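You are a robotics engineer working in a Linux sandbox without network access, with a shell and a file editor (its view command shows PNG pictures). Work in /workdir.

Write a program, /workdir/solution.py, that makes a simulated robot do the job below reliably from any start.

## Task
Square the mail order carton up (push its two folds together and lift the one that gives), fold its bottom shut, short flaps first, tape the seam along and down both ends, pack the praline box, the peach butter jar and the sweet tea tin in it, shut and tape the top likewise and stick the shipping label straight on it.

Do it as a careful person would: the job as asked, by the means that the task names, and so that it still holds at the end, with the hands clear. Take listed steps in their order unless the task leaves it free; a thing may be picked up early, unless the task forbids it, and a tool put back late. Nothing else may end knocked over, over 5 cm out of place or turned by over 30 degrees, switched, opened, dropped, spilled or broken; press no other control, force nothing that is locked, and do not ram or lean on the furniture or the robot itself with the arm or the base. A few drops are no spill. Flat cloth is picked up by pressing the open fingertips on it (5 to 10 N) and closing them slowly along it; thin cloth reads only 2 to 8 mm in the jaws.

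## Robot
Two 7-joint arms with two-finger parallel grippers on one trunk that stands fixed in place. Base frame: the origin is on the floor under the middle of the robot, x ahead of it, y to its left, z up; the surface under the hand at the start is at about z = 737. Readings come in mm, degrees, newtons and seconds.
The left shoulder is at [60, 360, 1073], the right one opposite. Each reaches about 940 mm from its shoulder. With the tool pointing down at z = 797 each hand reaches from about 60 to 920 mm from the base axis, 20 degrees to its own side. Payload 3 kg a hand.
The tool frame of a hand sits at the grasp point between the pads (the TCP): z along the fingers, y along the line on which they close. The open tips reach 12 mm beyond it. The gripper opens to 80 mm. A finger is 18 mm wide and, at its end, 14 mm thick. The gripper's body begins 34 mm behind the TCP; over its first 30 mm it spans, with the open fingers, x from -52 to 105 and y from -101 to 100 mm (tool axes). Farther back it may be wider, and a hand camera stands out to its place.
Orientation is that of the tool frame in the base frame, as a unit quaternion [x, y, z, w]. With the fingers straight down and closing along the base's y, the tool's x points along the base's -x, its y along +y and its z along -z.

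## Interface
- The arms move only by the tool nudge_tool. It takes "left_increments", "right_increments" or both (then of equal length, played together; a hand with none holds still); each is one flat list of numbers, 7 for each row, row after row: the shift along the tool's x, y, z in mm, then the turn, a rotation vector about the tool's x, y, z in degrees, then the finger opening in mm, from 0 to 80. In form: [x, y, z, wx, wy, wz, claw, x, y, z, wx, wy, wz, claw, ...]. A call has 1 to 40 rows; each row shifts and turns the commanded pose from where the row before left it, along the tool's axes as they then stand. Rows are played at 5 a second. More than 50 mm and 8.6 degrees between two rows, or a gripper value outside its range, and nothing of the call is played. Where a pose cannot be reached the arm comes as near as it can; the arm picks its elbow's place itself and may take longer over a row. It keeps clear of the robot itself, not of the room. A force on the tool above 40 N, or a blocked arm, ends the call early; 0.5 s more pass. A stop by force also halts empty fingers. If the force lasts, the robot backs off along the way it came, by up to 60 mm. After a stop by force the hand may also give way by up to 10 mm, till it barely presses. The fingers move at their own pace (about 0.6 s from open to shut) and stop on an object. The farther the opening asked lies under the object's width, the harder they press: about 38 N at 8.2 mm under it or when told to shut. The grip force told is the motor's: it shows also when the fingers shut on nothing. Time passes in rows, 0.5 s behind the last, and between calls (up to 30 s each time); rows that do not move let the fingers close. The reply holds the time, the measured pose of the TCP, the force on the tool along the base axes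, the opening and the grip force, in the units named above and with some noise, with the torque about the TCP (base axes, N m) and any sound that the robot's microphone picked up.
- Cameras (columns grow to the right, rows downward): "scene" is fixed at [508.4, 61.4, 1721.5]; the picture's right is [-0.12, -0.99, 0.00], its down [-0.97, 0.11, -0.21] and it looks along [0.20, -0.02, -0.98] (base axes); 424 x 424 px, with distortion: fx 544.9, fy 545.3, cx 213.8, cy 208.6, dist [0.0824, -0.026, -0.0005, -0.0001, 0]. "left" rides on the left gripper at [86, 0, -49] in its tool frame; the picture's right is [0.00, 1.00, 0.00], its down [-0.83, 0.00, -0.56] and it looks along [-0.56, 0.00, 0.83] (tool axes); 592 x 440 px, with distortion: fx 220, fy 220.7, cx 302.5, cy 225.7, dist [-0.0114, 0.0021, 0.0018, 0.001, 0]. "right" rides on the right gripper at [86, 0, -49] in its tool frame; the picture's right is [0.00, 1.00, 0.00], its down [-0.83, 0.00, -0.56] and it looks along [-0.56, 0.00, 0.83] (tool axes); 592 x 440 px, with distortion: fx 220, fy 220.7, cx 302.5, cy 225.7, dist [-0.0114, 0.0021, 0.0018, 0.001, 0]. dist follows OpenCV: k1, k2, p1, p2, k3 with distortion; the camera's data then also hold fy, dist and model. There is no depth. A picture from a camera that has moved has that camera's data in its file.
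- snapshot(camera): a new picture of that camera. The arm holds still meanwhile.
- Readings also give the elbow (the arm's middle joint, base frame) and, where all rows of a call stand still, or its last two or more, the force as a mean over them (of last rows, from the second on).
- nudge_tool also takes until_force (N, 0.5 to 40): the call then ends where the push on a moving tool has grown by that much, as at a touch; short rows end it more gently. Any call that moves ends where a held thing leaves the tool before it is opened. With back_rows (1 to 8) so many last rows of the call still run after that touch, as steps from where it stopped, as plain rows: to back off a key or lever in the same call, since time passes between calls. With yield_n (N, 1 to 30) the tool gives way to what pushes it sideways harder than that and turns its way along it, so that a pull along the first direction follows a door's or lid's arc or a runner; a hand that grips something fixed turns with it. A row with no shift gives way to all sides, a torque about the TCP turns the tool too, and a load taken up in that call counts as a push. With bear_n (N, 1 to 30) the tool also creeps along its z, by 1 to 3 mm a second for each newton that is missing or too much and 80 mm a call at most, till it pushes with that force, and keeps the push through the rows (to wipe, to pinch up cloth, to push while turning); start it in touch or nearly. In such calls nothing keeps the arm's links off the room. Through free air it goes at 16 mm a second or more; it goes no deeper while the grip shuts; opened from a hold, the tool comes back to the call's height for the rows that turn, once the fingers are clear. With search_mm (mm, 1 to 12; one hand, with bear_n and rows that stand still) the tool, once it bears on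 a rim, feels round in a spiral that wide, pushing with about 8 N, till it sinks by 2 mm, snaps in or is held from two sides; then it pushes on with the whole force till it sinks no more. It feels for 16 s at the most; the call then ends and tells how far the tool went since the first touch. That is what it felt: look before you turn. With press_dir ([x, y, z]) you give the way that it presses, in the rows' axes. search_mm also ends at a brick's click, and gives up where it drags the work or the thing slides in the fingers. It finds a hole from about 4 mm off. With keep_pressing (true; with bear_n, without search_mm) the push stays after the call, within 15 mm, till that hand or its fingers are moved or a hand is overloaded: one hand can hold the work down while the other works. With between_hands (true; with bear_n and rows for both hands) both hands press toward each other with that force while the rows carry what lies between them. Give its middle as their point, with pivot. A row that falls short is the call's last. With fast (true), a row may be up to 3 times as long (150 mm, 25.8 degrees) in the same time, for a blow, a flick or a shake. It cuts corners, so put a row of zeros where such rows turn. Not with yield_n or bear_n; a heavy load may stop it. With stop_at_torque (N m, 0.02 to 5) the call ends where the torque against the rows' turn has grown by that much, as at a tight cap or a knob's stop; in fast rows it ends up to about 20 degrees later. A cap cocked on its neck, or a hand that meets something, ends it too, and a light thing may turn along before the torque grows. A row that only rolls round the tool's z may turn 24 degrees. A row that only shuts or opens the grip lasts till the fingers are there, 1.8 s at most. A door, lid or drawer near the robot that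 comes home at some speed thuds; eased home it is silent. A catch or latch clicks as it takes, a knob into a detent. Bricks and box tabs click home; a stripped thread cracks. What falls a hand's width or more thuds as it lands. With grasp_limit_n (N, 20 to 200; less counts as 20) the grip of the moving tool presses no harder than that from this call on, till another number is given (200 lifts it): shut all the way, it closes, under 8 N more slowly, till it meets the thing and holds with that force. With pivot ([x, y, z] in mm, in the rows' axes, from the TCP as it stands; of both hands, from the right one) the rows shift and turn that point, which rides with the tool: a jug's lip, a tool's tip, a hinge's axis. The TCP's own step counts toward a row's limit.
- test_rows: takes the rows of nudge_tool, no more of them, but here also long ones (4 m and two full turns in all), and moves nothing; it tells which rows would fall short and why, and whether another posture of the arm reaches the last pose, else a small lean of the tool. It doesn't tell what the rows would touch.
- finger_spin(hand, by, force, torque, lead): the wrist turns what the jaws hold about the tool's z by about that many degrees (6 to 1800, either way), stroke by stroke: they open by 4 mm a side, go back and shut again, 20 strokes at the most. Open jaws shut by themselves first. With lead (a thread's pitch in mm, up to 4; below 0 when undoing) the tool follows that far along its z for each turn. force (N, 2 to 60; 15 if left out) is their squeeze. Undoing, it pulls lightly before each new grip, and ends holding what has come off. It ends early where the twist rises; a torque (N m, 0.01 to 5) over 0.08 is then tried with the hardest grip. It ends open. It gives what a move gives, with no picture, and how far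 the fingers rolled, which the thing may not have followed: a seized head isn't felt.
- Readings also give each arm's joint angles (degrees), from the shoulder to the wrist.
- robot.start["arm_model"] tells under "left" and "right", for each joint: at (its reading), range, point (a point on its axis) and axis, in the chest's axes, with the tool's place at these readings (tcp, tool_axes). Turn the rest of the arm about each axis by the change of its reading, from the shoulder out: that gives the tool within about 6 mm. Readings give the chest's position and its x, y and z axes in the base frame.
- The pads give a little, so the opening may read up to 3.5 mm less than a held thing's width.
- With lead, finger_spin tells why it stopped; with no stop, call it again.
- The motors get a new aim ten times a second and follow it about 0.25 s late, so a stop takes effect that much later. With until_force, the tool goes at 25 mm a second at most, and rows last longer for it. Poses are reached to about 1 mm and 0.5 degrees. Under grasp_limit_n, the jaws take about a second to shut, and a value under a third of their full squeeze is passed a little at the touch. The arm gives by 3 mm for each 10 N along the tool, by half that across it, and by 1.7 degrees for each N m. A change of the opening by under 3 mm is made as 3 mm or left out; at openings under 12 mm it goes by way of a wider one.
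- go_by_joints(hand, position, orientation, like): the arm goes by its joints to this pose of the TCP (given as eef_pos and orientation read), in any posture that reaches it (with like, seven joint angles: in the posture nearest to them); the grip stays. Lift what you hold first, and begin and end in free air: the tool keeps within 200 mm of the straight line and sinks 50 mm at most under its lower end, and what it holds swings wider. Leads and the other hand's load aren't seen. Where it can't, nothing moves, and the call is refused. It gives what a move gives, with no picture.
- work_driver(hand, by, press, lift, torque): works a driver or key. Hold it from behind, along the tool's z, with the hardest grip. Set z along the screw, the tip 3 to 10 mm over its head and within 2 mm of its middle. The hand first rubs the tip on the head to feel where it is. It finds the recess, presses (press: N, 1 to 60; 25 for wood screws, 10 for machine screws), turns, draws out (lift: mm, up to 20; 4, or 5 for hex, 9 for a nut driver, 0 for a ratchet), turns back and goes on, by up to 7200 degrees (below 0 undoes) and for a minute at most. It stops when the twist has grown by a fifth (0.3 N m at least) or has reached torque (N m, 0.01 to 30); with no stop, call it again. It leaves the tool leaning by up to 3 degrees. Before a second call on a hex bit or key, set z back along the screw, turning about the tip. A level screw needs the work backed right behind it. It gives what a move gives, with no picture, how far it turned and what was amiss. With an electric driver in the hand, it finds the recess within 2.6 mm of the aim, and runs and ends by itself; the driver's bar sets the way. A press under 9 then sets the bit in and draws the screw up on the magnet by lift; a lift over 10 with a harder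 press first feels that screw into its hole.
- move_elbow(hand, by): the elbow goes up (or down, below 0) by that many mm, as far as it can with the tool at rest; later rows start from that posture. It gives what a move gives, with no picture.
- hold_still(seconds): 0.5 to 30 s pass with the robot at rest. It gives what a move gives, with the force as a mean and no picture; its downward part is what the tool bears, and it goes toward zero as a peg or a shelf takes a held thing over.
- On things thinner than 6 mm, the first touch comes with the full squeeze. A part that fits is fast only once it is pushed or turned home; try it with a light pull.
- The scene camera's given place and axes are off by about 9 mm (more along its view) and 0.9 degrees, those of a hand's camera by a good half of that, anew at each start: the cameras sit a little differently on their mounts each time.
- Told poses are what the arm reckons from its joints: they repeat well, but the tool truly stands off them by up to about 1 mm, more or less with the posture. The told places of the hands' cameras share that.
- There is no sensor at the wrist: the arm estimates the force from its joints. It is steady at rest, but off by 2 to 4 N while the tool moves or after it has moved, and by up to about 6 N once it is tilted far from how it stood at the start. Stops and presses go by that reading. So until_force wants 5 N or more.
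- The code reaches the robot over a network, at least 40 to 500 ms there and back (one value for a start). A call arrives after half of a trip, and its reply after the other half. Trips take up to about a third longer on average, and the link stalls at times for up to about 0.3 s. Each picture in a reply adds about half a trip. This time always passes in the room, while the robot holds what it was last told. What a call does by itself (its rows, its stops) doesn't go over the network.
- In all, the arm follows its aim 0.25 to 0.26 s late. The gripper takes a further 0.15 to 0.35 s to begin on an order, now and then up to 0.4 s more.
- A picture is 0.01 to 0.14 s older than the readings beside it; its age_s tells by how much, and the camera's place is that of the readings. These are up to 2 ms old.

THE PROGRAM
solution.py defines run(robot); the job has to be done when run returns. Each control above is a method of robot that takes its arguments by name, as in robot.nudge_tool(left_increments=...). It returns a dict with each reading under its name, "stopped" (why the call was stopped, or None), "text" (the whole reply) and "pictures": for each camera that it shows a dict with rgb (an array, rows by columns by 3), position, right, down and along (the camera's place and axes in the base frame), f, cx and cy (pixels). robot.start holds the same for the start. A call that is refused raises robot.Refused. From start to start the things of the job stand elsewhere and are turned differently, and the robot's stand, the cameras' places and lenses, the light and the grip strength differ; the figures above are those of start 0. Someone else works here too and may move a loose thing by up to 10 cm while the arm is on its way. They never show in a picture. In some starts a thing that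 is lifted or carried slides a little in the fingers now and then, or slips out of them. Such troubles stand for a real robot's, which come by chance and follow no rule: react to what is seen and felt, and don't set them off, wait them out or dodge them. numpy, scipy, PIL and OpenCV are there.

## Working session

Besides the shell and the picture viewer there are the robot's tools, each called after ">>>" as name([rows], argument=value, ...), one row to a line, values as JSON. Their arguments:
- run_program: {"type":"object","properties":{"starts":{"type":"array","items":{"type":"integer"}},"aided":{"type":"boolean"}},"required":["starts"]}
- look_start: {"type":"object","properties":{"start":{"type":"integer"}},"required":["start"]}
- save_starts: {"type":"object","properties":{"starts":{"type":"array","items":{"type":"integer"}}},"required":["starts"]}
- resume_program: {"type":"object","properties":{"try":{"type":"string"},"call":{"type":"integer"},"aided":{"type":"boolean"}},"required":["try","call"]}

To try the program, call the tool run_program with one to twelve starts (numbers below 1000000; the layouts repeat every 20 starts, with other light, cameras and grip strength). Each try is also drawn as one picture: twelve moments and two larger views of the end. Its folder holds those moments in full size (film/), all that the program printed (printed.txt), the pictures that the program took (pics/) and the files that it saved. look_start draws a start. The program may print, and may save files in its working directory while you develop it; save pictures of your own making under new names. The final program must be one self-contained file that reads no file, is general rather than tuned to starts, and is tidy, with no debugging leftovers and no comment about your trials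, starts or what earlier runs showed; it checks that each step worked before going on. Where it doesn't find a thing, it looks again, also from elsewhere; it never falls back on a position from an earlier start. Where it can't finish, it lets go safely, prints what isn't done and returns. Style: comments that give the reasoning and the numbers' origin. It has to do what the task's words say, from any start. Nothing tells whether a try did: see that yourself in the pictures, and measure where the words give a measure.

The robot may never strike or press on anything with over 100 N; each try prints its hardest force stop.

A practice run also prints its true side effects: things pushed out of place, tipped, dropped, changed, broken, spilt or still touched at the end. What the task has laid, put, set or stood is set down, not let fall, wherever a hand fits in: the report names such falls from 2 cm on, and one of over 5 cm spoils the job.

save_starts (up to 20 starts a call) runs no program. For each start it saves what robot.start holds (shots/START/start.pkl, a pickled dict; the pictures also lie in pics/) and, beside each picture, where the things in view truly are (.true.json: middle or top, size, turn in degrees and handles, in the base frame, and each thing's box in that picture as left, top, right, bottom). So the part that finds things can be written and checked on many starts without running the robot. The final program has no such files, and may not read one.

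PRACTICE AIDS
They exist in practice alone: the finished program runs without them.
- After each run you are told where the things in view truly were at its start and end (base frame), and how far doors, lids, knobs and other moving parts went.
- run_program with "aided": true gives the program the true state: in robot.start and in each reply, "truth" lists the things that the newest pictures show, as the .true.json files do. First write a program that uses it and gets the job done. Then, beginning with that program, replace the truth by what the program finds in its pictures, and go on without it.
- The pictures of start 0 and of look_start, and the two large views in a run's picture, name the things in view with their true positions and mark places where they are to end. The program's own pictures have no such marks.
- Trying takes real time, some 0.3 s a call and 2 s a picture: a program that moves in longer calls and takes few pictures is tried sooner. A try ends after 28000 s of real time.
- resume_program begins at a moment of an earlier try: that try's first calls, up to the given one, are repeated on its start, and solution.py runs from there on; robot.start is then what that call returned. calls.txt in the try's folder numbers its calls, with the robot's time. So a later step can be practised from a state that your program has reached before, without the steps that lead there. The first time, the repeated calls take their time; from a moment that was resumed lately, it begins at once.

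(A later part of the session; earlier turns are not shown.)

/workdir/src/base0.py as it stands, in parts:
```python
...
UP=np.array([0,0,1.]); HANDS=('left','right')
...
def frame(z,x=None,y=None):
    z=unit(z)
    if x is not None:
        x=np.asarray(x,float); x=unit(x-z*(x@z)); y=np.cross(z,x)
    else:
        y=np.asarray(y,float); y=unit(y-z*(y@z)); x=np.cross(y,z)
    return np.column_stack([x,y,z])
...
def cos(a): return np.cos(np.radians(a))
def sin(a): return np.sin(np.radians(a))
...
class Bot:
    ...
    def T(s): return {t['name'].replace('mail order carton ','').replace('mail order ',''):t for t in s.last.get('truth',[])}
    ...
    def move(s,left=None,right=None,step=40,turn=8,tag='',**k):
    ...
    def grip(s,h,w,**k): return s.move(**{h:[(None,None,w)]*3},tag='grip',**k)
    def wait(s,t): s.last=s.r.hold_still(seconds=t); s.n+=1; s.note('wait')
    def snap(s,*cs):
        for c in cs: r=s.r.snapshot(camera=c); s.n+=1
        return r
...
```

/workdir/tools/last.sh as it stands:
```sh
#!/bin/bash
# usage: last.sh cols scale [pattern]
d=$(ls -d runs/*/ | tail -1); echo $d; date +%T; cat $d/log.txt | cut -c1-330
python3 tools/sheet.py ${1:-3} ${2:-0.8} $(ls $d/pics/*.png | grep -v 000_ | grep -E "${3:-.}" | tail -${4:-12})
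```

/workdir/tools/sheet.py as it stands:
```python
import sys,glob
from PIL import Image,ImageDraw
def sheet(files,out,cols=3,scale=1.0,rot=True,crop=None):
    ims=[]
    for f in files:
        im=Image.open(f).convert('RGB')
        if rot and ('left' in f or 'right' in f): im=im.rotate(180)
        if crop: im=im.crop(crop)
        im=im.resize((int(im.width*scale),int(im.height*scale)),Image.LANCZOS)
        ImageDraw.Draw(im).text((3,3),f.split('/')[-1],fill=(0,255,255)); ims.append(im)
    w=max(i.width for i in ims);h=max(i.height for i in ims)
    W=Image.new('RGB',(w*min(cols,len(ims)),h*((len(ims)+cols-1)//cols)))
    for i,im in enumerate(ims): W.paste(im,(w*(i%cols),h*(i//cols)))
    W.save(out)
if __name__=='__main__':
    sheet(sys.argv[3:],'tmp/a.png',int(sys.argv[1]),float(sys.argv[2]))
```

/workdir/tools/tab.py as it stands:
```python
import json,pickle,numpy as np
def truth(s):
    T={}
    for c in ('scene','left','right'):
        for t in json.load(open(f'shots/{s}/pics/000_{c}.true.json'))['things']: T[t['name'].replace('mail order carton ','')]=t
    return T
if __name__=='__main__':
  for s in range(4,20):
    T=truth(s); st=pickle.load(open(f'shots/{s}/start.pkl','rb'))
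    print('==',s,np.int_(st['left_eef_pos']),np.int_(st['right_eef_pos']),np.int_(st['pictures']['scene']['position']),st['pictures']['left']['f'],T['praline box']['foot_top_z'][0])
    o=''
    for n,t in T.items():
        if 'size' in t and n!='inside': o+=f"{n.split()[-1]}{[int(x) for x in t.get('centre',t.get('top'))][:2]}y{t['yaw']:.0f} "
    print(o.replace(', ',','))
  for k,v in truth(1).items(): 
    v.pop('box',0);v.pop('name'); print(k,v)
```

View /workdir/start0/pics/000_scene.png

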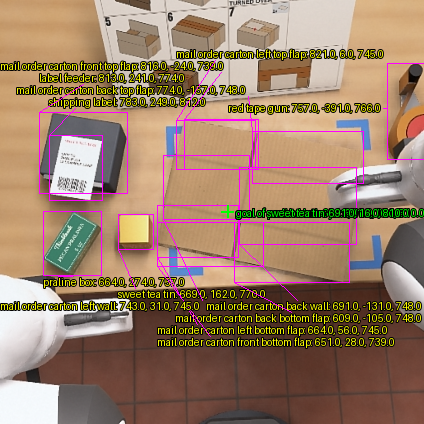

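```bash
cd /workdir && sed -i 's/range(4,20)/range(0,20)/' tools/tab.py && python3 tools/tab.py; cat exp/e9.py; ls runs/002_start0 runs/002_start0/pics tmp
```

```text
== 0 [ 522  242 1023] [ 630 -199 1040] [ 508   61 1721] 220.0 737.0
box[664,274]y-36 jar[596,-358]y-73 tin[669,162]y84 label[783,249]y-105 gun[757,-391]y30 feeder[813,241]y-105 
== 1 [ 615  207 1072] [ 477 -192 1073] [ 590  -97 1716] 220.0 743.0
carton[709,-55]y-94 box[729,164]y-61 jar[605,-369]y-84 tin[617,191]y-99 label[832,143]y-94 feeder[863,141]y-94 
== 2 [ 565  311 1059] [ 540 -168 1079] [ 549  166 1807] 220.0 740.0
carton[701,49]y-100 box[691,300]y-85 jar[626,-241]y-58 tin[908,158]y-66 label[835,303]y-77 feeder[865,310]y-77 
== 3 [ 519  261 1035] [ 658 -227 1032] [ 592  204 1694] 220.0 730.0
carton[730,55]y-87 box[730,305]y59 jar[663,-269]y-77 tin[623,329]y-46 label[829,266]y-87 gun[805,-328]y13 feeder[860,267]y-87 
== 4 [571 358 983] [ 508 -191 1091] [ 384   61 1709] 220.0 737.0
carton[676,11]y-72 box[616,284]y143 jar[633,-285]y-60 tin[613,180]y-162 label[749,266]y-74 feeder[779,274]y-74 
== 5 [ 584  322 1031] [ 539 -146  990] [ 494  159 1696] 220.0 735.0
carton[658,35]y-88 box[711,241]y-26 jar[675,-259]y-88 tin[605,257]y162 label[815,241]y-84 gun[730,-347]y14 feeder[846,245]y-84 
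== 6 [ 485  218 1017] [ 454 -243  983] [ 459   61 1706] 220.0 733.0
carton[690,-88]y-108 box[727,209]y-144 jar[555,-423]y-94 tin[622,118]y-64 label[834,131]y-92 
== 7 [ 464  430 1029] [ 548  -98 1014] [ 489  263 1705] 220.0 735.0
carton[677,137]y-83 box[666,416]y90 jar[632,-191]y-73 tin[574,354]y162 label[762,354]y-83 gun[777,-240]y17 feeder[793,358]y-83 
== 8 [ 533  247 1007] [ 617 -179 1093] [ 529  118 1701] 220.0 743.0
carton[706,-15]y-92 box[689,283]y-7 jar[621,-304]y-63 tin[682,153]y124 label[830,188]y-88 feeder[861,189]y-88 gun[714,-440]y-1 
== 9 [568 243 988] [ 513 -293  990] [ 537 -344 1678] 220.0 731.0
carton[658,-44]y-80 box[661,230]y129 jar[564,-373]y-75 tin[656,125]y102 label[800,130]y-52 feeder[825,149]y-52 gun[775,-469]y-8 
== 10 [674 176 993] [ 595 -248 1065] [ 460  -42 1744] 220.0 739.0
carton[674,-92]y-72 box[744,168]y96 jar[615,-374]y-83 tin[658,138]y-104 label[845,151]y-103 feeder[875,144]y-103 gun[699,-491]y6 
== 11 [ 465  265 1030] [ 506 -210 1053] [ 450  294 2050] 220.0 739.0
carton[681,27]y-93 box[756,266]y66 jar[665,-250]y-52 tin[643,231]y11 label[870,201]y-121 gun[760,-376]y7 
== 12 [ 522  255 1079] [ 576 -236 1084] [ 472  192 1674] 220.0 739.0
carton[716,-35]y-86 box[690,268]y178 jar[651,-360]y-76 tin[652,171]y-172 label[812,176]y-86 gun[794,-417]y14 
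== 13 [ 532  291 1056] [ 665 -136 1056] [ 536  193 1699] 220.0 741.0
carton[726,58]y-94 box[707,234]y137 jar[619,-255]y-84 tin[666,349]y-101 label[849,255]y-94 gun[753,-331]y6 
== 14 [621 294 983] [ 579 -216 1039] [ 608   25 1715] 220.0 732.0
carton[703,-62]y-75 box[714,126]y-33 jar[614,-316]y-82 tin[607,182]y131 label[858,198]y-122 feeder[884,181]y-122 gun[703,-464]y0 
== 15 [522 356 992] [ 530 -112 1029] [ 642 -232 1704] 220.0 745.0
carton[741,34]y-94 box[756,223]y118 jar[736,-243]y-81 tin[747,339]y-155 label[847,235]y-89 feeder[878,235]y-89 
== 16 [ 587  137 1052] [ 624 -315 1062] [ 583   28 1714] 220.0 739.0
carton[703,-126]y-77 box[720,155]y-20 jar[678,-417]y-68 tin[720,43]y-114 label[912,72]y-64 gun[734,-556]y-5 
== 17 [ 488  179 1016] [ 589 -335 1089] [ 304 -658 1373] 220.0 736.0
carton[698,-83]y-91 box[693,197]y-124 jar[627,-370]y-78 tin[593,98]y-79 label[837,99]y-94 gun[718,-502]y-5 
== 18 [ 510  170 1019] [ 479 -286 1031] [ 424 -112 1689] 220.0 733.0
carton[724,-71]y-82 box[696,199]y112 jar[605,-316]y-113 tin[866,63]y40 label[833,190]y-104 gun[710,-413]y-6 feeder[863,183]y-104 
== 19 [ 631  244 1056] [ 604 -246 1020] [ 578 -205 1691] 220.0 734.0
carton[694,-4]y-70 box[634,291]y-114 jar[717,-314]y-81 tin[651,165]y82 label[827,168]y-93 feeder[858,166]y-93 gun[801,-440]y-1 
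mail order carton {'centre': [709.0, -55.0, 744.0], 'size': [200.0, 101.0, 4.0], 'yaw': -94.0, 'tilt': 0, 'foot_top_z': [743.0, 746.0]}
praline box {'centre': [729.0, 164.0, 763.0], 'size': [95.0, 50.0, 40.0], 'yaw': -61.0, 'tilt': 0, 'foot_top_z': [743.0, 783.0]}
inside {'top': [665.0, -52.0, 816.0], 'size': [188.0, 128.0], 'yaw': -94.0}
peach butter jar {'centre': [605.0, -369.0, 776.0], 'size': [52.0, 52.0, 66.0], 'yaw': -84.0, 'tilt': 0, 'foot_top_z': [743.0, 809.0]}
sweet tea tin {'centre': [617.0, 191.0, 776.0], 'size': [51.0, 51.0, 67.0], 'yaw': -99.0, 'tilt': 0, 'foot_top_z': [743.0, 810.0]}
shipping label {'centre': [832.0, 143.0, 818.0], 'size': [68.0, 104.0, 0.0], 'yaw': -94.0, 'tilt': 0, 'foot_top_z': [817.0, 818.0]}
back bottom flap {'centre': [615.0, -189.0, 753.0], 'handles': [[585.0, -220.0, 753.0]], 'moves': 'turns', 'axis': [-0.06, -1.0, 0.0], 'pivot': [650.0, -192.0, 753.0], 'now': 0.0, 'shut_open': [90.0, 0.0]}
front bottom flap {'centre': [623.0, -50.0, 744.0], 'handles': [[598.0, -16.0, 744.0]], 'moves': 'turns', 'axis': [0.06, 1.0, 0.0], 'pivot': [659.0, -52.0, 744.0], 'now': 0.0, 'shut_open': [90.0, 0.0]}
back wall {'centre': [701.0, -195.0, 753.0], 'moves': 'turns', 'axis': [-1.0, 0.06, 0.0], 'pivot': [694.0, -295.0, 751.0], 'now': 178.0, 'shut_open': [90.0, 0.0]}
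label feeder {'centre': [863.0, 141.0, 780.0], 'size': [120.0, 118.0, 75.0], 'yaw': -94.0, 'tilt': 0, 'foot_top_z': [743.0, 818.0]}
left bottom flap {'centre': [629.0, -20.0, 751.0], 'handles': [[600.0, -41.0, 751.0]], 'moves': 'turns', 'axis': [-0.06, -1.0, 0.03], 'pivot': [665.0, -22.0, 751.0], 'now': 0.0, 'shut_open': [90.0, 0.0]}
left wall {'centre': [711.0, -25.0, 751.0], 'moves': 'turns', 'axis': [-1.0, 0.06, 0.0], 'pivot': [707.0, -95.0, 751.0], 'now': 2.0, 'shut_open': [90.0, 0.0]}
left top flap {'centre': [794.0, -30.0, 751.0], 'handles': [[821.0, -32.0, 751.0]], 'moves': 'turns', 'axis': [0.06, 1.0, -0.03], 'pivot': [758.0, -28.0, 751.0], 'now': 0.0, 'shut_open': [90.0, 0.0]}
back top flap {'centre': [787.0, -200.0, 753.0], 'handles': [[814.0, -202.0, 753.0]], 'moves': 'turns', 'axis': [0.06, 1.0, 0.0], 'pivot': [751.0, -198.0, 753.0], 'now': 0.0, 'shut_open': [90.0, 0.0]}
def run(robot):
    b=Bot(robot); T=b.T(); C=T['carton']
    z0=C['foot_top_z'][0]
    side=np.array([-8.7,0,12.])
    def L(q,lean=0):
        R=frame(-UP*cos(lean)+u*sin(lean),x=-u); return (q-R@side,R,w)
    def Rr(q,lean=0):
        R=frame(-UP*cos(lean)-u*sin(lean),x=u); return (q-R@side,R,w)
    first=True
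    for w,ll,hl,lr,hr in((50,0,1,0,2),(50,10,3.5,0,2),(50,10,3.5,-15,2),(50,10,3.5,10,5),(50,10,3.5,10,8),(50,4,2,4,2),(50,4,2,-10,2),(50,0,1,10,5),(0,0,1,0,2),(0,10,3.5,0,2)):
        C=b.T()['carton']; c=np.array(C['centre']); c[2]=z0; u=np.array([cos(C['yaw']),sin(C['yaw']),0]); v=np.cross(UP,u)
        P=lambda a,bb,z:c+a*u+bb*v+z*UP
        if first: b.move(left=L(P(-105,0,100),ll),right=Rr(P(245,0,100),lr)); first=False
        b.move(left=L(P(-104,0,hl),ll),right=Rr(P(246,0,hr),lr),step=20,tag='x')
        log('----',w,ll,hl,lr,hr)
        s=15; o=2.5*(lr<0)
        b.move(left=L(P(-100+s,0,hl),ll),right=Rr(P(240-s+o,0,hr),lr),step=3,tag='squeeze')
        b.move(left=L(P(-100+s,0,hl),ll),right=Rr(P(240-s+o,0,hr+12),lr),step=1.5,tag='lift')
        b.move(left=[L(P(-100+s,0,hl),ll),L(P(-104,0,hl),ll)],right=[Rr(P(240-s+o,0,hr),lr),Rr(P(246,0,hr),lr)],step=4,tag='x')
runs/002_start0:
calls.txt
film
film.png
pics
printed.txt
solution.py

runs/002_start0/pics:
000_left.json
000_left.png
000_right.json
000_right.png
000_scene.json
000_scene.png
002_right.json
002_right.png
004_right.json
004_right.png
007_right.json
007_right.png
009_right.json
009_right.png
011_right.json
011_right.png
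014_right.json
014_right.png
016_right.json
016_right.png
019_right.json
019_right.png
021_right.json
021_right.png
024_left.json
024_left.png
026_left.json
026_left.png
028_left.json
028_left.png
029_scene.json
029_scene.png

tmp:
a.png
all0.png
all1.png
b.png
log.txt
```

```bash
cd /workdir && python3 tools/sheet.py 3 0.9 runs/002_start0/pics/0{02,04,07,09,11,14,16,19,21}_right.png; cat runs/010_start1/log.txt | cut -c1-250 | head -30; cat runs/009_start1/log.txt | cut -c1-250 | head -30
```

```text
#1  t3.1 l: e[0.1,0.1,-0.2] F[0,2,0] w49.9 r: e[0.5,0.1,0.4] F[-1,1,-1] w49.9 wall 2/178 b[0 ? 0 0] t[0 ? 0 0] ton [709,-55,744] y-94 t0 
#2  t5.2 l: e[0.7,0.1,-0.1] F[0,1,1] w49.9 r: e[0.6,0.5,1.2] F[1,-2,0] w49.9 wall 2/178 b[0 ? 0 0] t[0 ? 0 0] ton [709,-55,744] y-94 t0 
#3 squeeze t8.3 l: e[4.3,13.5,-0.7] F[4,24,3] w49.9 r: e[-0.7,-13.1,0.6] F[-2,-26,3] w49.9 wall 2/178 b[0 ? 0 0] t[0 ? 0 0] ton [711,-55,744] y-94 t0 
#4 arc8 t10.2 l: e[4.3,13.2,-0.7] F[4,24,2] w49.9 r: e[-0.3,-13.4,-1.3] F[-2,-26,-1] w49.9 wall 2/178 b[0 ? 0 0] t[0 ? 0 0] ton [711,-55,748] y-94 t2 
#5 arc16 t12.2 l: e[4.4,12.8,-0.7] F[2,25,1] w49.9 r: e[0.4,-14.3,-0.1] F[-3,-28,0] w49.9 wall 2/178 b[0 ? 0 0] t[0 ? 0 0] ton [711,-54,754] y-94 t6 
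#6 arc30 t14.1 l: e[4.3,13.5,-0.8] F[2,26,1] w49.9 r: e[0.7,-15.2,2.1] F[-4,-30,3] w49.9 wall 2/178 b[0 ? 0 0] t[0 ? 0 0] ton [712,-49,764] y-94 t11 
#7 arc48 t16.2 l: e[5.0,16.8,-0.8] F[1,0,-1] w49.9 r: e[1.3,-17.9,3.5] F[0,1,0] w49.9 wall 2/178 b[0 ? -0 0] t[0 ? -0 0] ton [713,-43,752] y-94 t3 {'stopped': 'row 6 (right hand): the force on the to', 'stops so far': '1, the hardest at 40 N'}
#8 drag t19.1 l: e[0.7,0.8,0.1] F[1,1,0] w49.9 r: e[1.0,-1.8,0.8] F[0,0,-2] w49.9 wall 2/178 b[0 ? 0 0] t[0 ? 0 0] ton [698,-57,744] y-86 t0 {'stops so far': '1, the hardest at 40 N'}
#9 back t21.0 l: e[0.6,0.8,0.1] F[1,0,-1] w49.9 r: e[0.8,-1.3,1.0] F[1,2,0] w49.9 wall 2/178 b[0 ? 0 0] t[0 ? 0 0] ton [698,-57,744] y-86 t0 {'stops so far': '1, the hardest at 40 N'}
#10 off t23.9 l: e[0.5,0.8,0.1] F[2,0,0] w49.9 r: e[1.1,-1.2,0.5] F[-1,0,0] w49.9 wall 2/178 b[0 ? 0 0] t[0 ? 0 0] ton [698,-57,744] y-86 t0 {'stops so far': '1, the hardest at 40 N'}
#11  t25.4 l: e[-0.1,1.5,-0.1] F[0,2,-1] w49.9 r: e[1.1,-1.0,0.5] F[-1,0,-1] w49.9 wall 2/178 b[0 ? 0 0] t[0 ? 0 0] ton [698,-57,744] y-86 t0 {'stops so far': '1, the hardest at 40 N'}
#12  t31.7 l: e[0.8,1.2,0.1] F[-2,-1,2] w30.1 r: e[0.9,-1.2,0.6] F[0,0,-2] w49.9 wall 2/178 b[0 ? 0 0] t[0 ? 0 0] ton [698,-57,744] y-86 t0 {'stops so far': '1, the hardest at 40 N'}
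#15  t33.9 l: e[-48.8,3.8,-2.4] F[-6,-2,2] w19.5 r: e[1.3,-1.2,0.7] F[0,-1,-1] w49.9 wall 2/178 b[0 ? 0 0] t[0 ? 0 0] {'stopped': 'row 5 (left hand): the force on the too', 'stops so far': '2, the hardest at 53 N'}
#16 grip t35.6 l: e[-0.2,0.0,-0.3] F[-8,-2,0] w0.0 r: e[0.8,-1.3,0.6] F[0,0,0] w49.9 wall 2/178 b[0 ? 0 0] t[0 ? 0 0] {'stops so far': '2, the hardest at 53 N'}
#18  t37.0 l: e[-0.2,0.0,-0.3] F[-8,-2,0] w0.0 r: e[1.1,-2.4,1.7] F[-2,0,-1] w49.9 wall 2/178 b[0 ? 0 0] t[0 ? 0 0] {'stops so far': '2, the hardest at 53 N'}
#19 arc45 t39.1 l: e[-0.2,0.0,-0.3] F[-7,-2,0] w0.0 r: e[1.3,-1.6,0.9] F[-2,-2,-1] w49.9 wall 2/178 b[0 ? 0 0] t[0 ? 0 0] {'stops so far': '2, the hardest at 53 N'}
#20 arc70 t41.3 l: e[-0.2,0.0,-0.3] F[-7,-2,0] w0.0 r: e[1.4,-1.0,1.0] F[0,-2,-1] w49.9 wall 2/178 b[0 ? 0 0] t[0 ? 0 0] {'stops so far': '2, the hardest at 53 N'}
#21 arc90 t43.4 l: e[-0.2,0.0,-0.3] F[-7,-2,0] w0.0 r: e[1.4,-1.8,0.7] F[0,-3,1] w49.9 wall 2/178 b[0 ? 0 0] t[0 ? 0 0] {'stops so far': '2, the hardest at 53 N'}
#22 arc110 t45.5 l: e[-0.2,0.0,-0.3] F[-7,-2,0] w0.0 r: e[1.9,-1.9,0.9] F[0,-3,0] w49.9 wall 2/178 b[0 ? 0 0] t[0 ? 0 0] {'stops so far': '2, the hardest at 53 N'}
#24 back t49.3 l: e[-0.2,0.0,-0.3] F[-7,-1,0] w0.0 r: e[1.3,-1.4,0.5] F[-1,0,1] w49.9 wall 2/178 b[0 ? 0 0] t[0 ? 0 0] {'stops so far': '2, the hardest at 53 N'}
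#25 wait t55.0 l: e[-0.2,0.0,-0.3] F[-7,-2,0] w0.0 r: e[1.3,-1.4,0.6] F[-1,0,1] w49.9 wall 2/178 b[0 ? 0 0] t[0 ? 0 0] {'stops so far': '2, the hardest at 53 N'}
#26 wait t70.7 l: e[-0.2,0.0,-0.3] F[-7,-2,0] w0.0 r: e[1.3,-1.4,0.6] F[-1,0,1] w49.9 wall 2/178 b[0 ? 0 0] t[0 ? 0 0] {'stops so far': '2, the hardest at 53 N'}
#1  t6.4 l: e[0.1,0.6,-0.4] F[0,1,0] w60.2 r: e[0.3,1.0,0.4] F[-1,-1,-1] w60.2 wall 2/178 b[0 ? 0 0] t[0 ? 0 0] ton [709,-55,744] y-94 t0 gun [739,-444,772] y6 t0 
[-33.0, 27.9, 22.7, 124.3, -4.4, 1.1, -196.7]
#2  t9.0 l: e[0.3,0.3,-0.6] F[-1,0,0] w60.2 r: e[1.2,0.1,0.8] F[-2,-1,-2] w60.2 wall 2/178 b[0 ? 0 0] t[0 ? 0 0] ton [709,-55,744] y-94 t0 gun [739,-444,772] y6 t0 
#3  t11.4 l: e[0.3,0.2,-0.5] F[-1,0,0] w60.2 r: e[0.8,-0.0,9.4] F[-1,-1,1] w60.2 wall 2/178 b[0 ? 0 0] t[0 ? 0 0] ton [709,-55,744] y-94 t0 gun [739,-444,772] y6 t0 {'stopped': 'row 8 (right hand): the force on the to'}
[-35.2, -20.9, 3.4]
#4 grip t13.5 l: e[0.3,0.2,-0.6] F[-1,0,0] w60.2 r: e[0.0,-0.1,-0.5] F[-2,-1,0] w22.1 wall 2/178 b[0 ? 0 0] t[0 ? 0 0] ton [709,-55,744] y-94 t0 gun [740,-444,772] y6 t0 
#6  t15.9 l: e[0.8,0.6,14.3] F[0,2,2] w60.2 r: e[0.2,0.0,-0.4] F[-1,-1,-1] w22.1 wall 2/178 b[0 ? 0 0] t[0 ? 0 0] ton [709,-55,744] y-94 t0 gun [740,-444,772] y6 t0 {'stopped': 'row 7 (left hand): the force on the too'}
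#7  t16.8 l: e[0.0,0.0,4.7] F[-1,4,9] w59.8 r: e[-0.4,-0.1,-0.7] F[-3,-1,-1] w22.1 wall 2/178 b[0 ? -0 0] t[0 ? 0 0] ton [709,-55,744] y-94 t0 gun [740,-444,772] y6 t0 
#8  t18.7 l: e[0.0,-0.1,4.7] F[-2,4,10] w59.8 r: e[-0.7,0.0,-0.1] F[0,-1,-6] w22.1 wall 2/178 b[0 ? -0 0] t[0 ? 0 0] ton [709,-55,744] y-94 t0 gun [739,-444,802] y6 t0 
#9 wait t20.4 l: e[0.0,-0.1,4.7] F[-2,4,9] w59.8 r: e[-0.6,-0.1,-0.2] F[0,-1,-5] w22.1 wall 2/178 b[0 ? -0 0] t[0 ? 0 0] ton [709,-55,744] y-94 t0 gun [739,-444,802] y6 t0 
[0.25, 0.39, -0.19]
#10  t23.8 l: e[0.1,-0.2,4.7] F[-1,4,9] w59.8 r: e[0.6,-0.2,0.5] F[-1,-2,-5] w22.1 wall 2/178 b[0 ? -0 0] t[0 ? 0 0] ton [709,-55,744] y-94 t0 gun [691,-449,992] y6 t0 
#11  t28.3 l: e[0.1,-0.2,4.7] F[-1,3,9] w59.8 r: e[1.7,-0.4,-0.7] F[-1,-3,-5] w22.1 wall 2/178 b[0 ? -0 0] t[0 ? -0 0] ton [710,-55,744] y-94 t0 gun [675,-223,978] y-5 t90 
#12 wait t30.0 l: e[0.1,-0.2,4.7] F[-1,3,9] w59.8 r: e[1.5,-0.2,-0.3] F[-1,-2,-5] w22.1 wall 2/178 b[0 ? -0 0] t[0 ? -0 0] ton [710,-55,744] y-94 t0 gun [675,-223,978] y-5 t90 
[0.45, 0.15, -0.2] [-74.3, 57.6, 85.5, 134.6, 43.1, 10.0, -164.3]
#13  t31.2 l: e[0.1,-0.2,4.7] F[0,3,8] w59.8 r: e[1.6,0.0,-0.1] F[-2,-4,-6] w22.1 wall 2/178 b[0 ? -0 0] t[0 ? -0 0] ton [710,-55,744] y-94 t0 gun [675,-223,919] y-5 t89 
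#17 touch t35.2 l: e[0.2,-0.2,5.0] F[0,2,2] w60.2 r: e[1.4,0.1,12.7] F[-1,-4,-2] w22.1 wall 2/178 b[0 ? -0 0] t[0 ? 0 0] gun [675,-223,902] y-4 t90 {'stopped': 'row 11 (right hand): the force on the t'}
[0.39, 0.12, -0.01]
roller z [30.8, -172.3, 23.7]
#18 press t36.4 l: e[0.3,-0.5,6.8] F[-1,1,4] w59.8 r: e[-0.4,-0.5,1.6] F[-2,-2,2] w22.1 wall 2/178 b[0 ? -0 0] t[0 ? 0 0] gun [676,-224,901] y-4 t90 
[0.57, -0.34, -0.35]
#19 press t37.5 l: e[0.4,-0.5,7.5] F[-2,1,5] w59.8 r: e[0.0,-0.2,2.9] F[-3,-3,6] w22.1 wall 2/178 b[0 ? -0 0] t[0 ? 0 0] gun [677,-223,899] y-4 t90 
[0.47, -0.7, -0.3]
#20 press t38.6 l: e[0.4,-0.5,7.6] F[-2,1,5] w59.8 r: e[-0.2,-0.1,3.5] F[-4,-4,4] w22.7 wall 2/178 b[0 ? -0 0] t[0 ? 0 0] gun [677,-223,897] y-4 t90 
[0.58, -0.8, -0.25]
#21 drag10 t39.9 l: e[0.4,-0.7,7.2] F[-2,1,5] w59.8 r: e[0.8,-0.3,2.7] F[1,-4,2] w22.7 wall 2/178 b[0 ? -0 0] t[0 ? 0 0] gun [668,-223,896] y-5 t90 
[0.85, -0.81, -0.18]
#22 drag30 t41.8 l: e[0.4,-0.7,7.2] F[-1,2,5] w59.8 r: e[0.3,-0.6,2.8] F[2,-4,0] w23.0 wall 2/178 b[0 ? -0 0] t[0 ? 0 0] gun [647,-222,896] y-5 t90 
[0.96, -0.69, 0.09]
#23 drag60 t44.1 l: e[0.4,-0.7,7.2] F[-1,2,4] w59.8 r: e[-0.4,-0.4,2.7] F[-1,-3,1] w23.0 wall 2/178 b[0 ? -0 0] t[0 ? 0 0] gun [617,-220,896] y-5 t89 
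```

View /workdir/tmp/a.png

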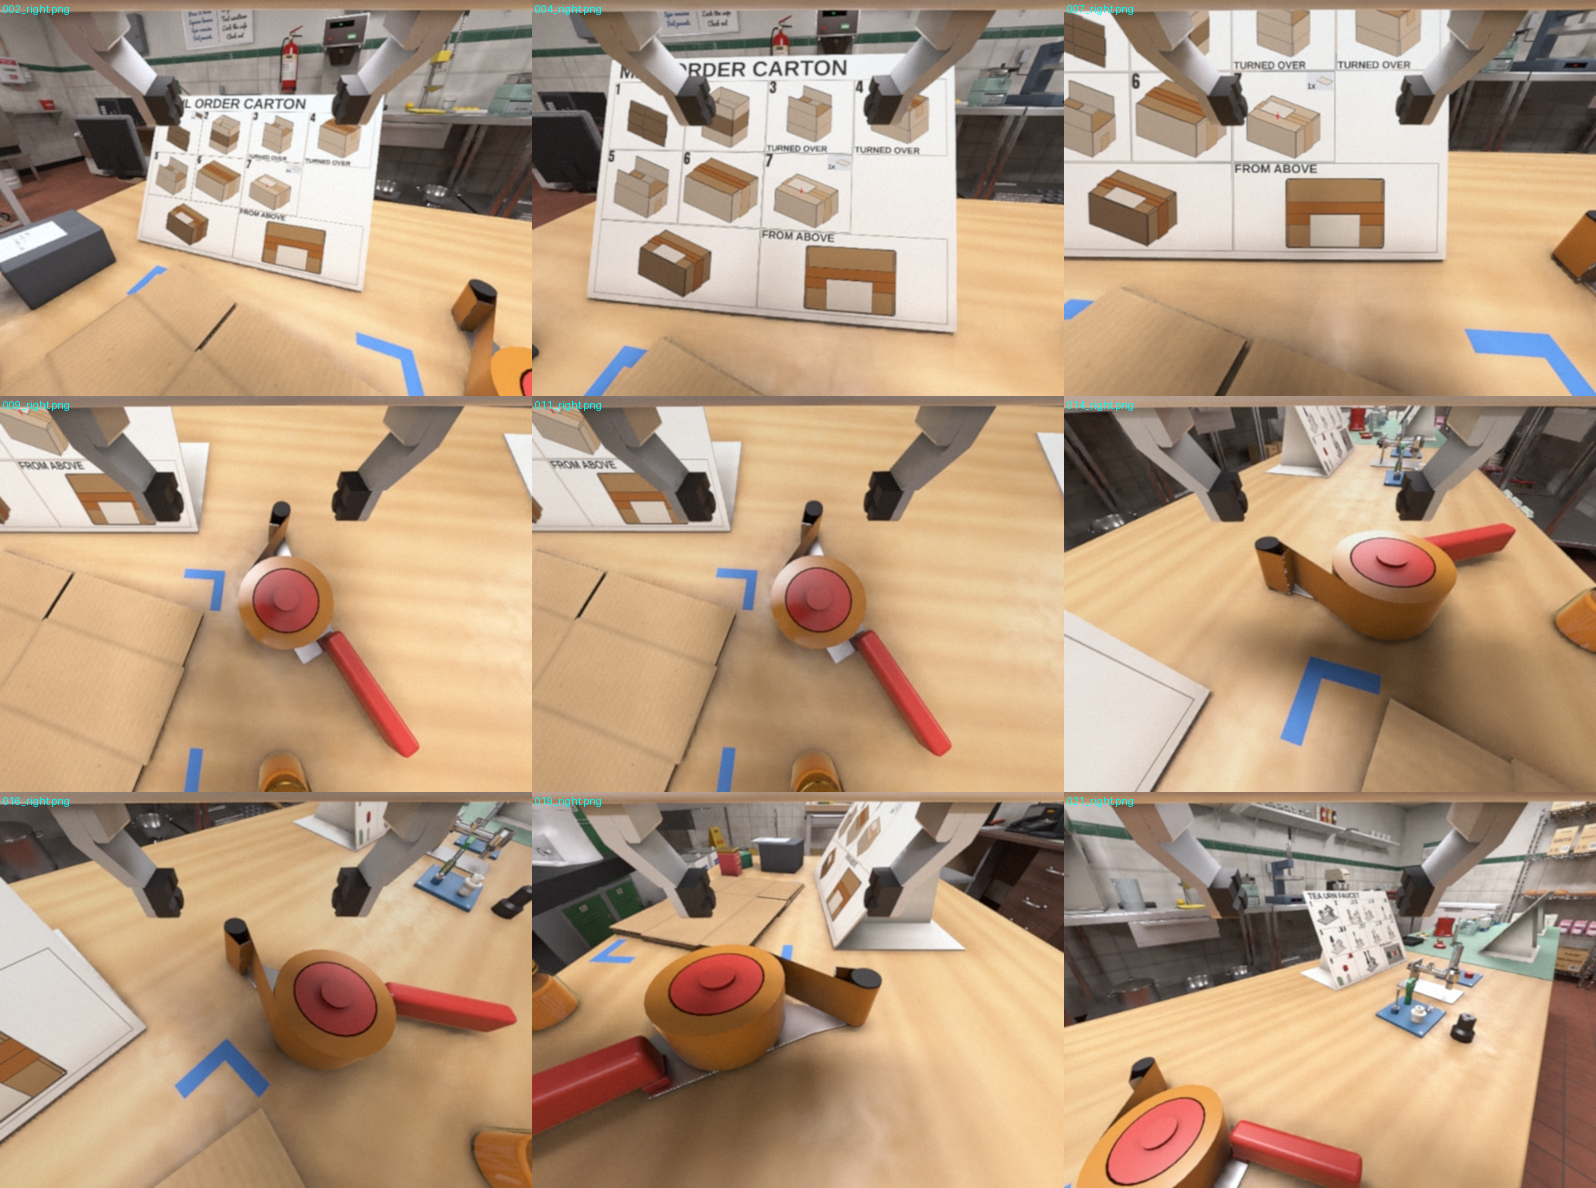

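```bash
cd /workdir && cat > exp/e10.py <<'E'
def run(robot):
    b=Bot(robot); T=b.T(); C=T['carton']
    c=np.array(C['centre']); c[2]=C['foot_top_z'][0]; u=np.array([cos(C['yaw']),sin(C['yaw']),0]); v=np.cross(UP,u)
    P=lambda a,bb,z:c+a*u+bb*v+z*UP
    side=np.array([-8.7,0,12.])
    def L(q,lean=0):
        R=frame(-UP*cos(lean)+u*sin(lean),x=-u); return (q-R@side,R,50)
    def Rr(q,lean=0):
        R=frame(-UP*cos(lean)-u*sin(lean),x=u); return (q-R@side,R,50)
    b.move(left=L(P(-106,0,150),10),right=Rr(P(248,0,150)))
    b.move(left=L(P(-106,0,3.5),10),right=Rr(P(248,0,2)),step=20)
    b.move(left=L(P(-100+15,0,3.5),10),right=Rr(P(240-15,0,2)),step=3,tag='squeeze')
    def both(ts,dv=0):
        l=[];r=[]
        for t,s in ts:
            l.append(L(P(-100+s,dv,3.5),10)); r.append(Rr(P(100+140*cos(t)-s,dv,-3+140*sin(t))))
        return dict(left=l,right=r)
    sq=lambda t:np.interp(t,[2,15,27,39,50],[15,13,10,6,4])
    for a,e in((2,8),(8,16),(16,30),(30,48)):
        b.move(**both([(t,sq(t)) for t in np.linspace(a,e,7)[1:]]),tag=f'arc{e}')
    b.move(**both([(48,4)],-60),step=6,tag='drag')
    b.move(**both([(t,np.interp(t,[28,48],[0,4])) for t in np.linspace(48,28,7)[1:]],-60),tag='back')
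    b.move(**both([(28,-10)],-60),step=2,tag='off')
    b.move(left=L(P(-130,-60,150)))
    c=c-60*v
    if 'MOCK' not in globals(): c[:2]=b.T()['carton']['centre'][:2]
    RP=frame(v,x=u)
    b.move(left=[(P(-100,-200,150),frame(v-UP+.5*u,x=UP),30),(P(0,-170,2),RP,30)])
    b.snap('left','scene')
    b.move(left=(P(0,-112,2),RP,20),step=8); b.grip('left',0)
    arc=lambda t:Rr(P(103+140*cos(t),0,140*sin(t)-14))
    b.move(right=Rr(P(115+140*cos(28),0,140*sin(28)-24)))
    for a,e in((24,45),(45,70),(70,90),(90,110)):
        b.move(right=[arc(t) for t in np.linspace(a,e,8)[1:]],tag=f'arc{e}')
    b.snap('left','scene')
    b.move(right=[arc(t) for t in np.linspace(110,65,15)[1:]],tag='back')
    b.wait(5); b.snap('left','scene')
E
cat src/base0.py exp/e10.py > solution.py; python3 tools/mock.py 1
```

```text
mock done 46
```

>>> run_program(starts=[1], aided=true)

```text
start 1: the program crashed; ended at 15 s after 7 calls; force stops 1, the hardest at 40 N; side effects: mo carton right is still touched; mo carton left is still touched; mo label feed is still touched; picture: runs/012_start1/film.png
truly, at the start (base frame, mm): mail order carton middle [709.0, -55.0, 744.0], turned -94.0 degrees; praline box middle [729.0, 164.0, 763.0], turned -61.0 degrees; mail order carton inside top [665.0, -52.0, 816.0], turned -94.0 degrees; peach butter jar middle [605.0, -369.0, 776.0], turned -84.0 degrees; sweet tea tin middle [617.0, 191.0, 776.0], turned -99.0 degrees; shipping label middle [832.0, 143.0, 818.0], turned -94.0 degrees; mail order carton back bottom flap middle [615.0, -189.0, 753.0], turned to 0.0 degrees (shut 90.0, open 0.0); mail order carton front bottom flap middle [623.0, -50.0, 744.0], turned to 0.0 degrees (shut 90.0, open 0.0);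 mail order carton back wall middle [701.0, -195.0, 753.0], turned to 178.0 degrees (shut 90.0, open 0.0); label feeder middle [863.0, 141.0, 780.0], turned -94.0 degrees; mail order carton left bottom flap middle [629.0, -20.0, 751.0], turned to 0.0 degrees (shut 90.0, open 0.0); mail order carton left wall middle [711.0, -25.0, 751.0], turned to 2.0 degrees (shut 90.0, open 0.0); mail order carton left top flap middle [794.0, -30.0, 751.0], turned to 0.0 degrees (shut 90.0, open 0.0); mail order carton back top flap middle [787.0, -200.0, 753.0], turned to 0.0 degrees (shut 90.0, open 0.0)
truly, at the end (base frame, mm): mail order carton middle [712.0, -44.0, 773.0], turned -94.0 degrees; praline box middle [729.0, 164.0, 763.0], turned -61.0 degrees; mail order carton inside top [669.0, -20.0, 842.0], turned -94.0 degrees; peach butter jar middle [605.0, -369.0, 776.0], turned -84.0 degrees; sweet tea tin middle [617.0, 191.0, 776.0], turned -99.0 degrees; shipping label middle [832.0, 145.0, 818.0], turned -94.0 degrees; mail order carton left wall middle [714.0, -13.0, 771.0], turned to 2.1 degrees (shut 90.0, open 0.0); mail order carton right wall middle [701.0, -206.0, 826.0], turned to 2.1 degrees (shut 90.0, open 0.0); mail order carton back wall middle [703.0, -175.0, 823.0], turned to 177.9 degrees (shut 90.0, open 0.0); mail order carton left top flap middle [796.0, -19.0, 771.0], turned to 0.0 degrees (shut 90.0, open 0.0); mail order carton left bottom flap middle [632.0, -8.0, 771.0], turned to 0.0 degrees (shut 90.0, open 0.0); mail order carton right top flap middle [783.0, -211.0, 826.0], turned to -0.0 degrees (shut 90.0, open 0.0); mail order carton right bottom flap middle [619.0, -200.0, 826.0], turned to -0.0 degrees (shut 90.0, open 0.0); mail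 order carton front top flap middle [798.0, -50.0, 773.0], turned to 0.0 degrees (shut 90.0, open 0.0); mail order carton front bottom flap middle [626.0, -38.0, 773.0], turned to 0.0 degrees (shut 90.0, open 0.0); mail order carton back top flap middle [789.0, -180.0, 823.0], turned to 0.0 degrees (shut 90.0, open 0.0)
truly, parts that move: mail order carton back bottom flap turns from 90 (shut) to 0 (open) degrees: 0 at the start, 0 to 0 on the way, 0 at the end; mail order carton front bottom flap turns from 90 (shut) to 0 (open) degrees: 0 at the start, 0 to 0 on the way, 0 at the end; mail order carton back wall turns from 90 (shut) to 0 (open) degrees: 178 at the start, 177.9 to 178 on the way, 177.9 at the end; mail order carton left bottom flap turns from 90 (shut) to 0 (open) degrees: 0 at the start, 0 to 0 on the way, 0 at the end; mail order carton left wall turns from 90 (shut) to 0 (open) degrees: 2 at the start, 2 to 2.1 on the way, 2.1 at the end; mail order carton left top flap turns from 90 (shut) to 0 (open) degrees: 0 at the start, 0 to 0 on the way, 0 at the end; mail order carton back top flap turns from 90 (shut) to 0 (open) degrees: 0 at the start, 0 to 0 on the way, 0 at the end; mail order carton front top flap turns from 90 (shut) to 0 (open) degrees: 0 at the start, 0 to 0 on the way, 0 at the end
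Traceback (most recent call last):
  File "solution.py", line 99, in run
    b.move(**both([(t,sq(t)) for t in np.linspace(a,e,7)[1:]]),tag=f'arc{e}')
    ~~~~~~^^^^^^^^^^^^^^^^^^^^^^^^^^^^^^^^^^^^^^^^^^^^^^^^^^^^^^^^^^^^^^^^^^^
  File "solution.py", line 62, in move
    if s.last['stopped'] and 'until_force' not in k: raise RuntimeError(s.last['stopped'])
                                                     ^^^^^^^^^^^^^^^^^^^^^^^^^^^^^^^^^^^^^
RuntimeError: stopped in row 6 (right hand): the force on the tool passed its limit at 40 N (the readings are from after the stop); the commanded pose is now the measured one
```

```bash
cd /workdir && tools/last.sh 3 0.8
```

```text
runs/012_start1/
22:18:38
#1  t3.1 l: e[1.0,0.6,-0.0] F[0,2,0] w49.9 r: e[0.5,0.2,0.4] F[-1,1,0] w49.9 wall 2/178 b[0 ? 0 0] t[0 ? 0 0] ton [709,-55,744] y-94 t0 
#2  t5.4 l: e[0.2,-2.2,2.0] F[-2,-2,4] w49.9 r: e[0.4,0.1,0.0] F[0,-2,2] w49.9 wall 2/178 b[0 ? 0 0] t[0 ? 0 0] ton [709,-55,744] y-94 t0 
#3 squeeze t7.8 l: e[4.6,15.0,0.4] F[2,26,2] w50.2 r: e[0.6,-13.8,0.6] F[-4,-28,2] w50.2 wall 2/178 b[0 ? 0 0] t[0 ? 0 0] ton [712,-54,744] y-94 t0 
#4 arc8 t9.7 l: e[4.6,14.4,0.4] F[2,25,2] w50.2 r: e[0.5,-13.7,-0.6] F[-2,-28,-1] w50.2 wall 2/178 b[0 ? 0 0] t[0 ? 0 0] ton [712,-54,748] y-94 t2 
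#5 arc16 t11.6 l: e[4.4,13.4,0.1] F[2,24,4] w50.2 r: e[1.0,-14.0,0.1] F[-4,-27,0] w50.2 wall 2/178 b[0 ? 0 0] t[0 ? 0 0] ton [712,-53,754] y-94 t6 
#6 arc30 t13.5 l: e[3.9,12.0,-0.0] F[0,21,4] w50.2 r: e[1.3,-15.0,3.4] F[-3,-30,6] w49.9 wall 2/178 b[0 ? 0 0] t[0 ? 0 0] ton [711,-49,766] y-94 t13 
#7 arc48 t15.3 l: e[3.0,11.8,0.2] F[0,3,0] w50.2 r: e[1.6,-27.7,-4.9] F[-2,-3,0] w49.9 wall 2/178 b[0 ? 0 0] t[0 ? 0 0] ton [712,-44,774] y-94 t17 {'stopped': 'row 6 (right hand): the force on the to', 'stops so far': '1, the hardest at 40 N'}Traceback (most recent call last):
  File "/workdir/tools/sheet.py", line 16, in <module>
    sheet(sys.argv[3:],'tmp/a.png',int(sys.argv[1]),float(sys.argv[2]))
    ~~~~~^^^^^^^^^^^^^^^^^^^^^^^^^^^^^^^^^^^^^^^^^^^^^^^^^^^^^^^^^^^^^^
  File "/workdir/tools/sheet.py", line 11, in sheet
    w=max(i.width for i in ims);h=max(i.height for i in ims)
ValueError: max() iterable argument is empty
```

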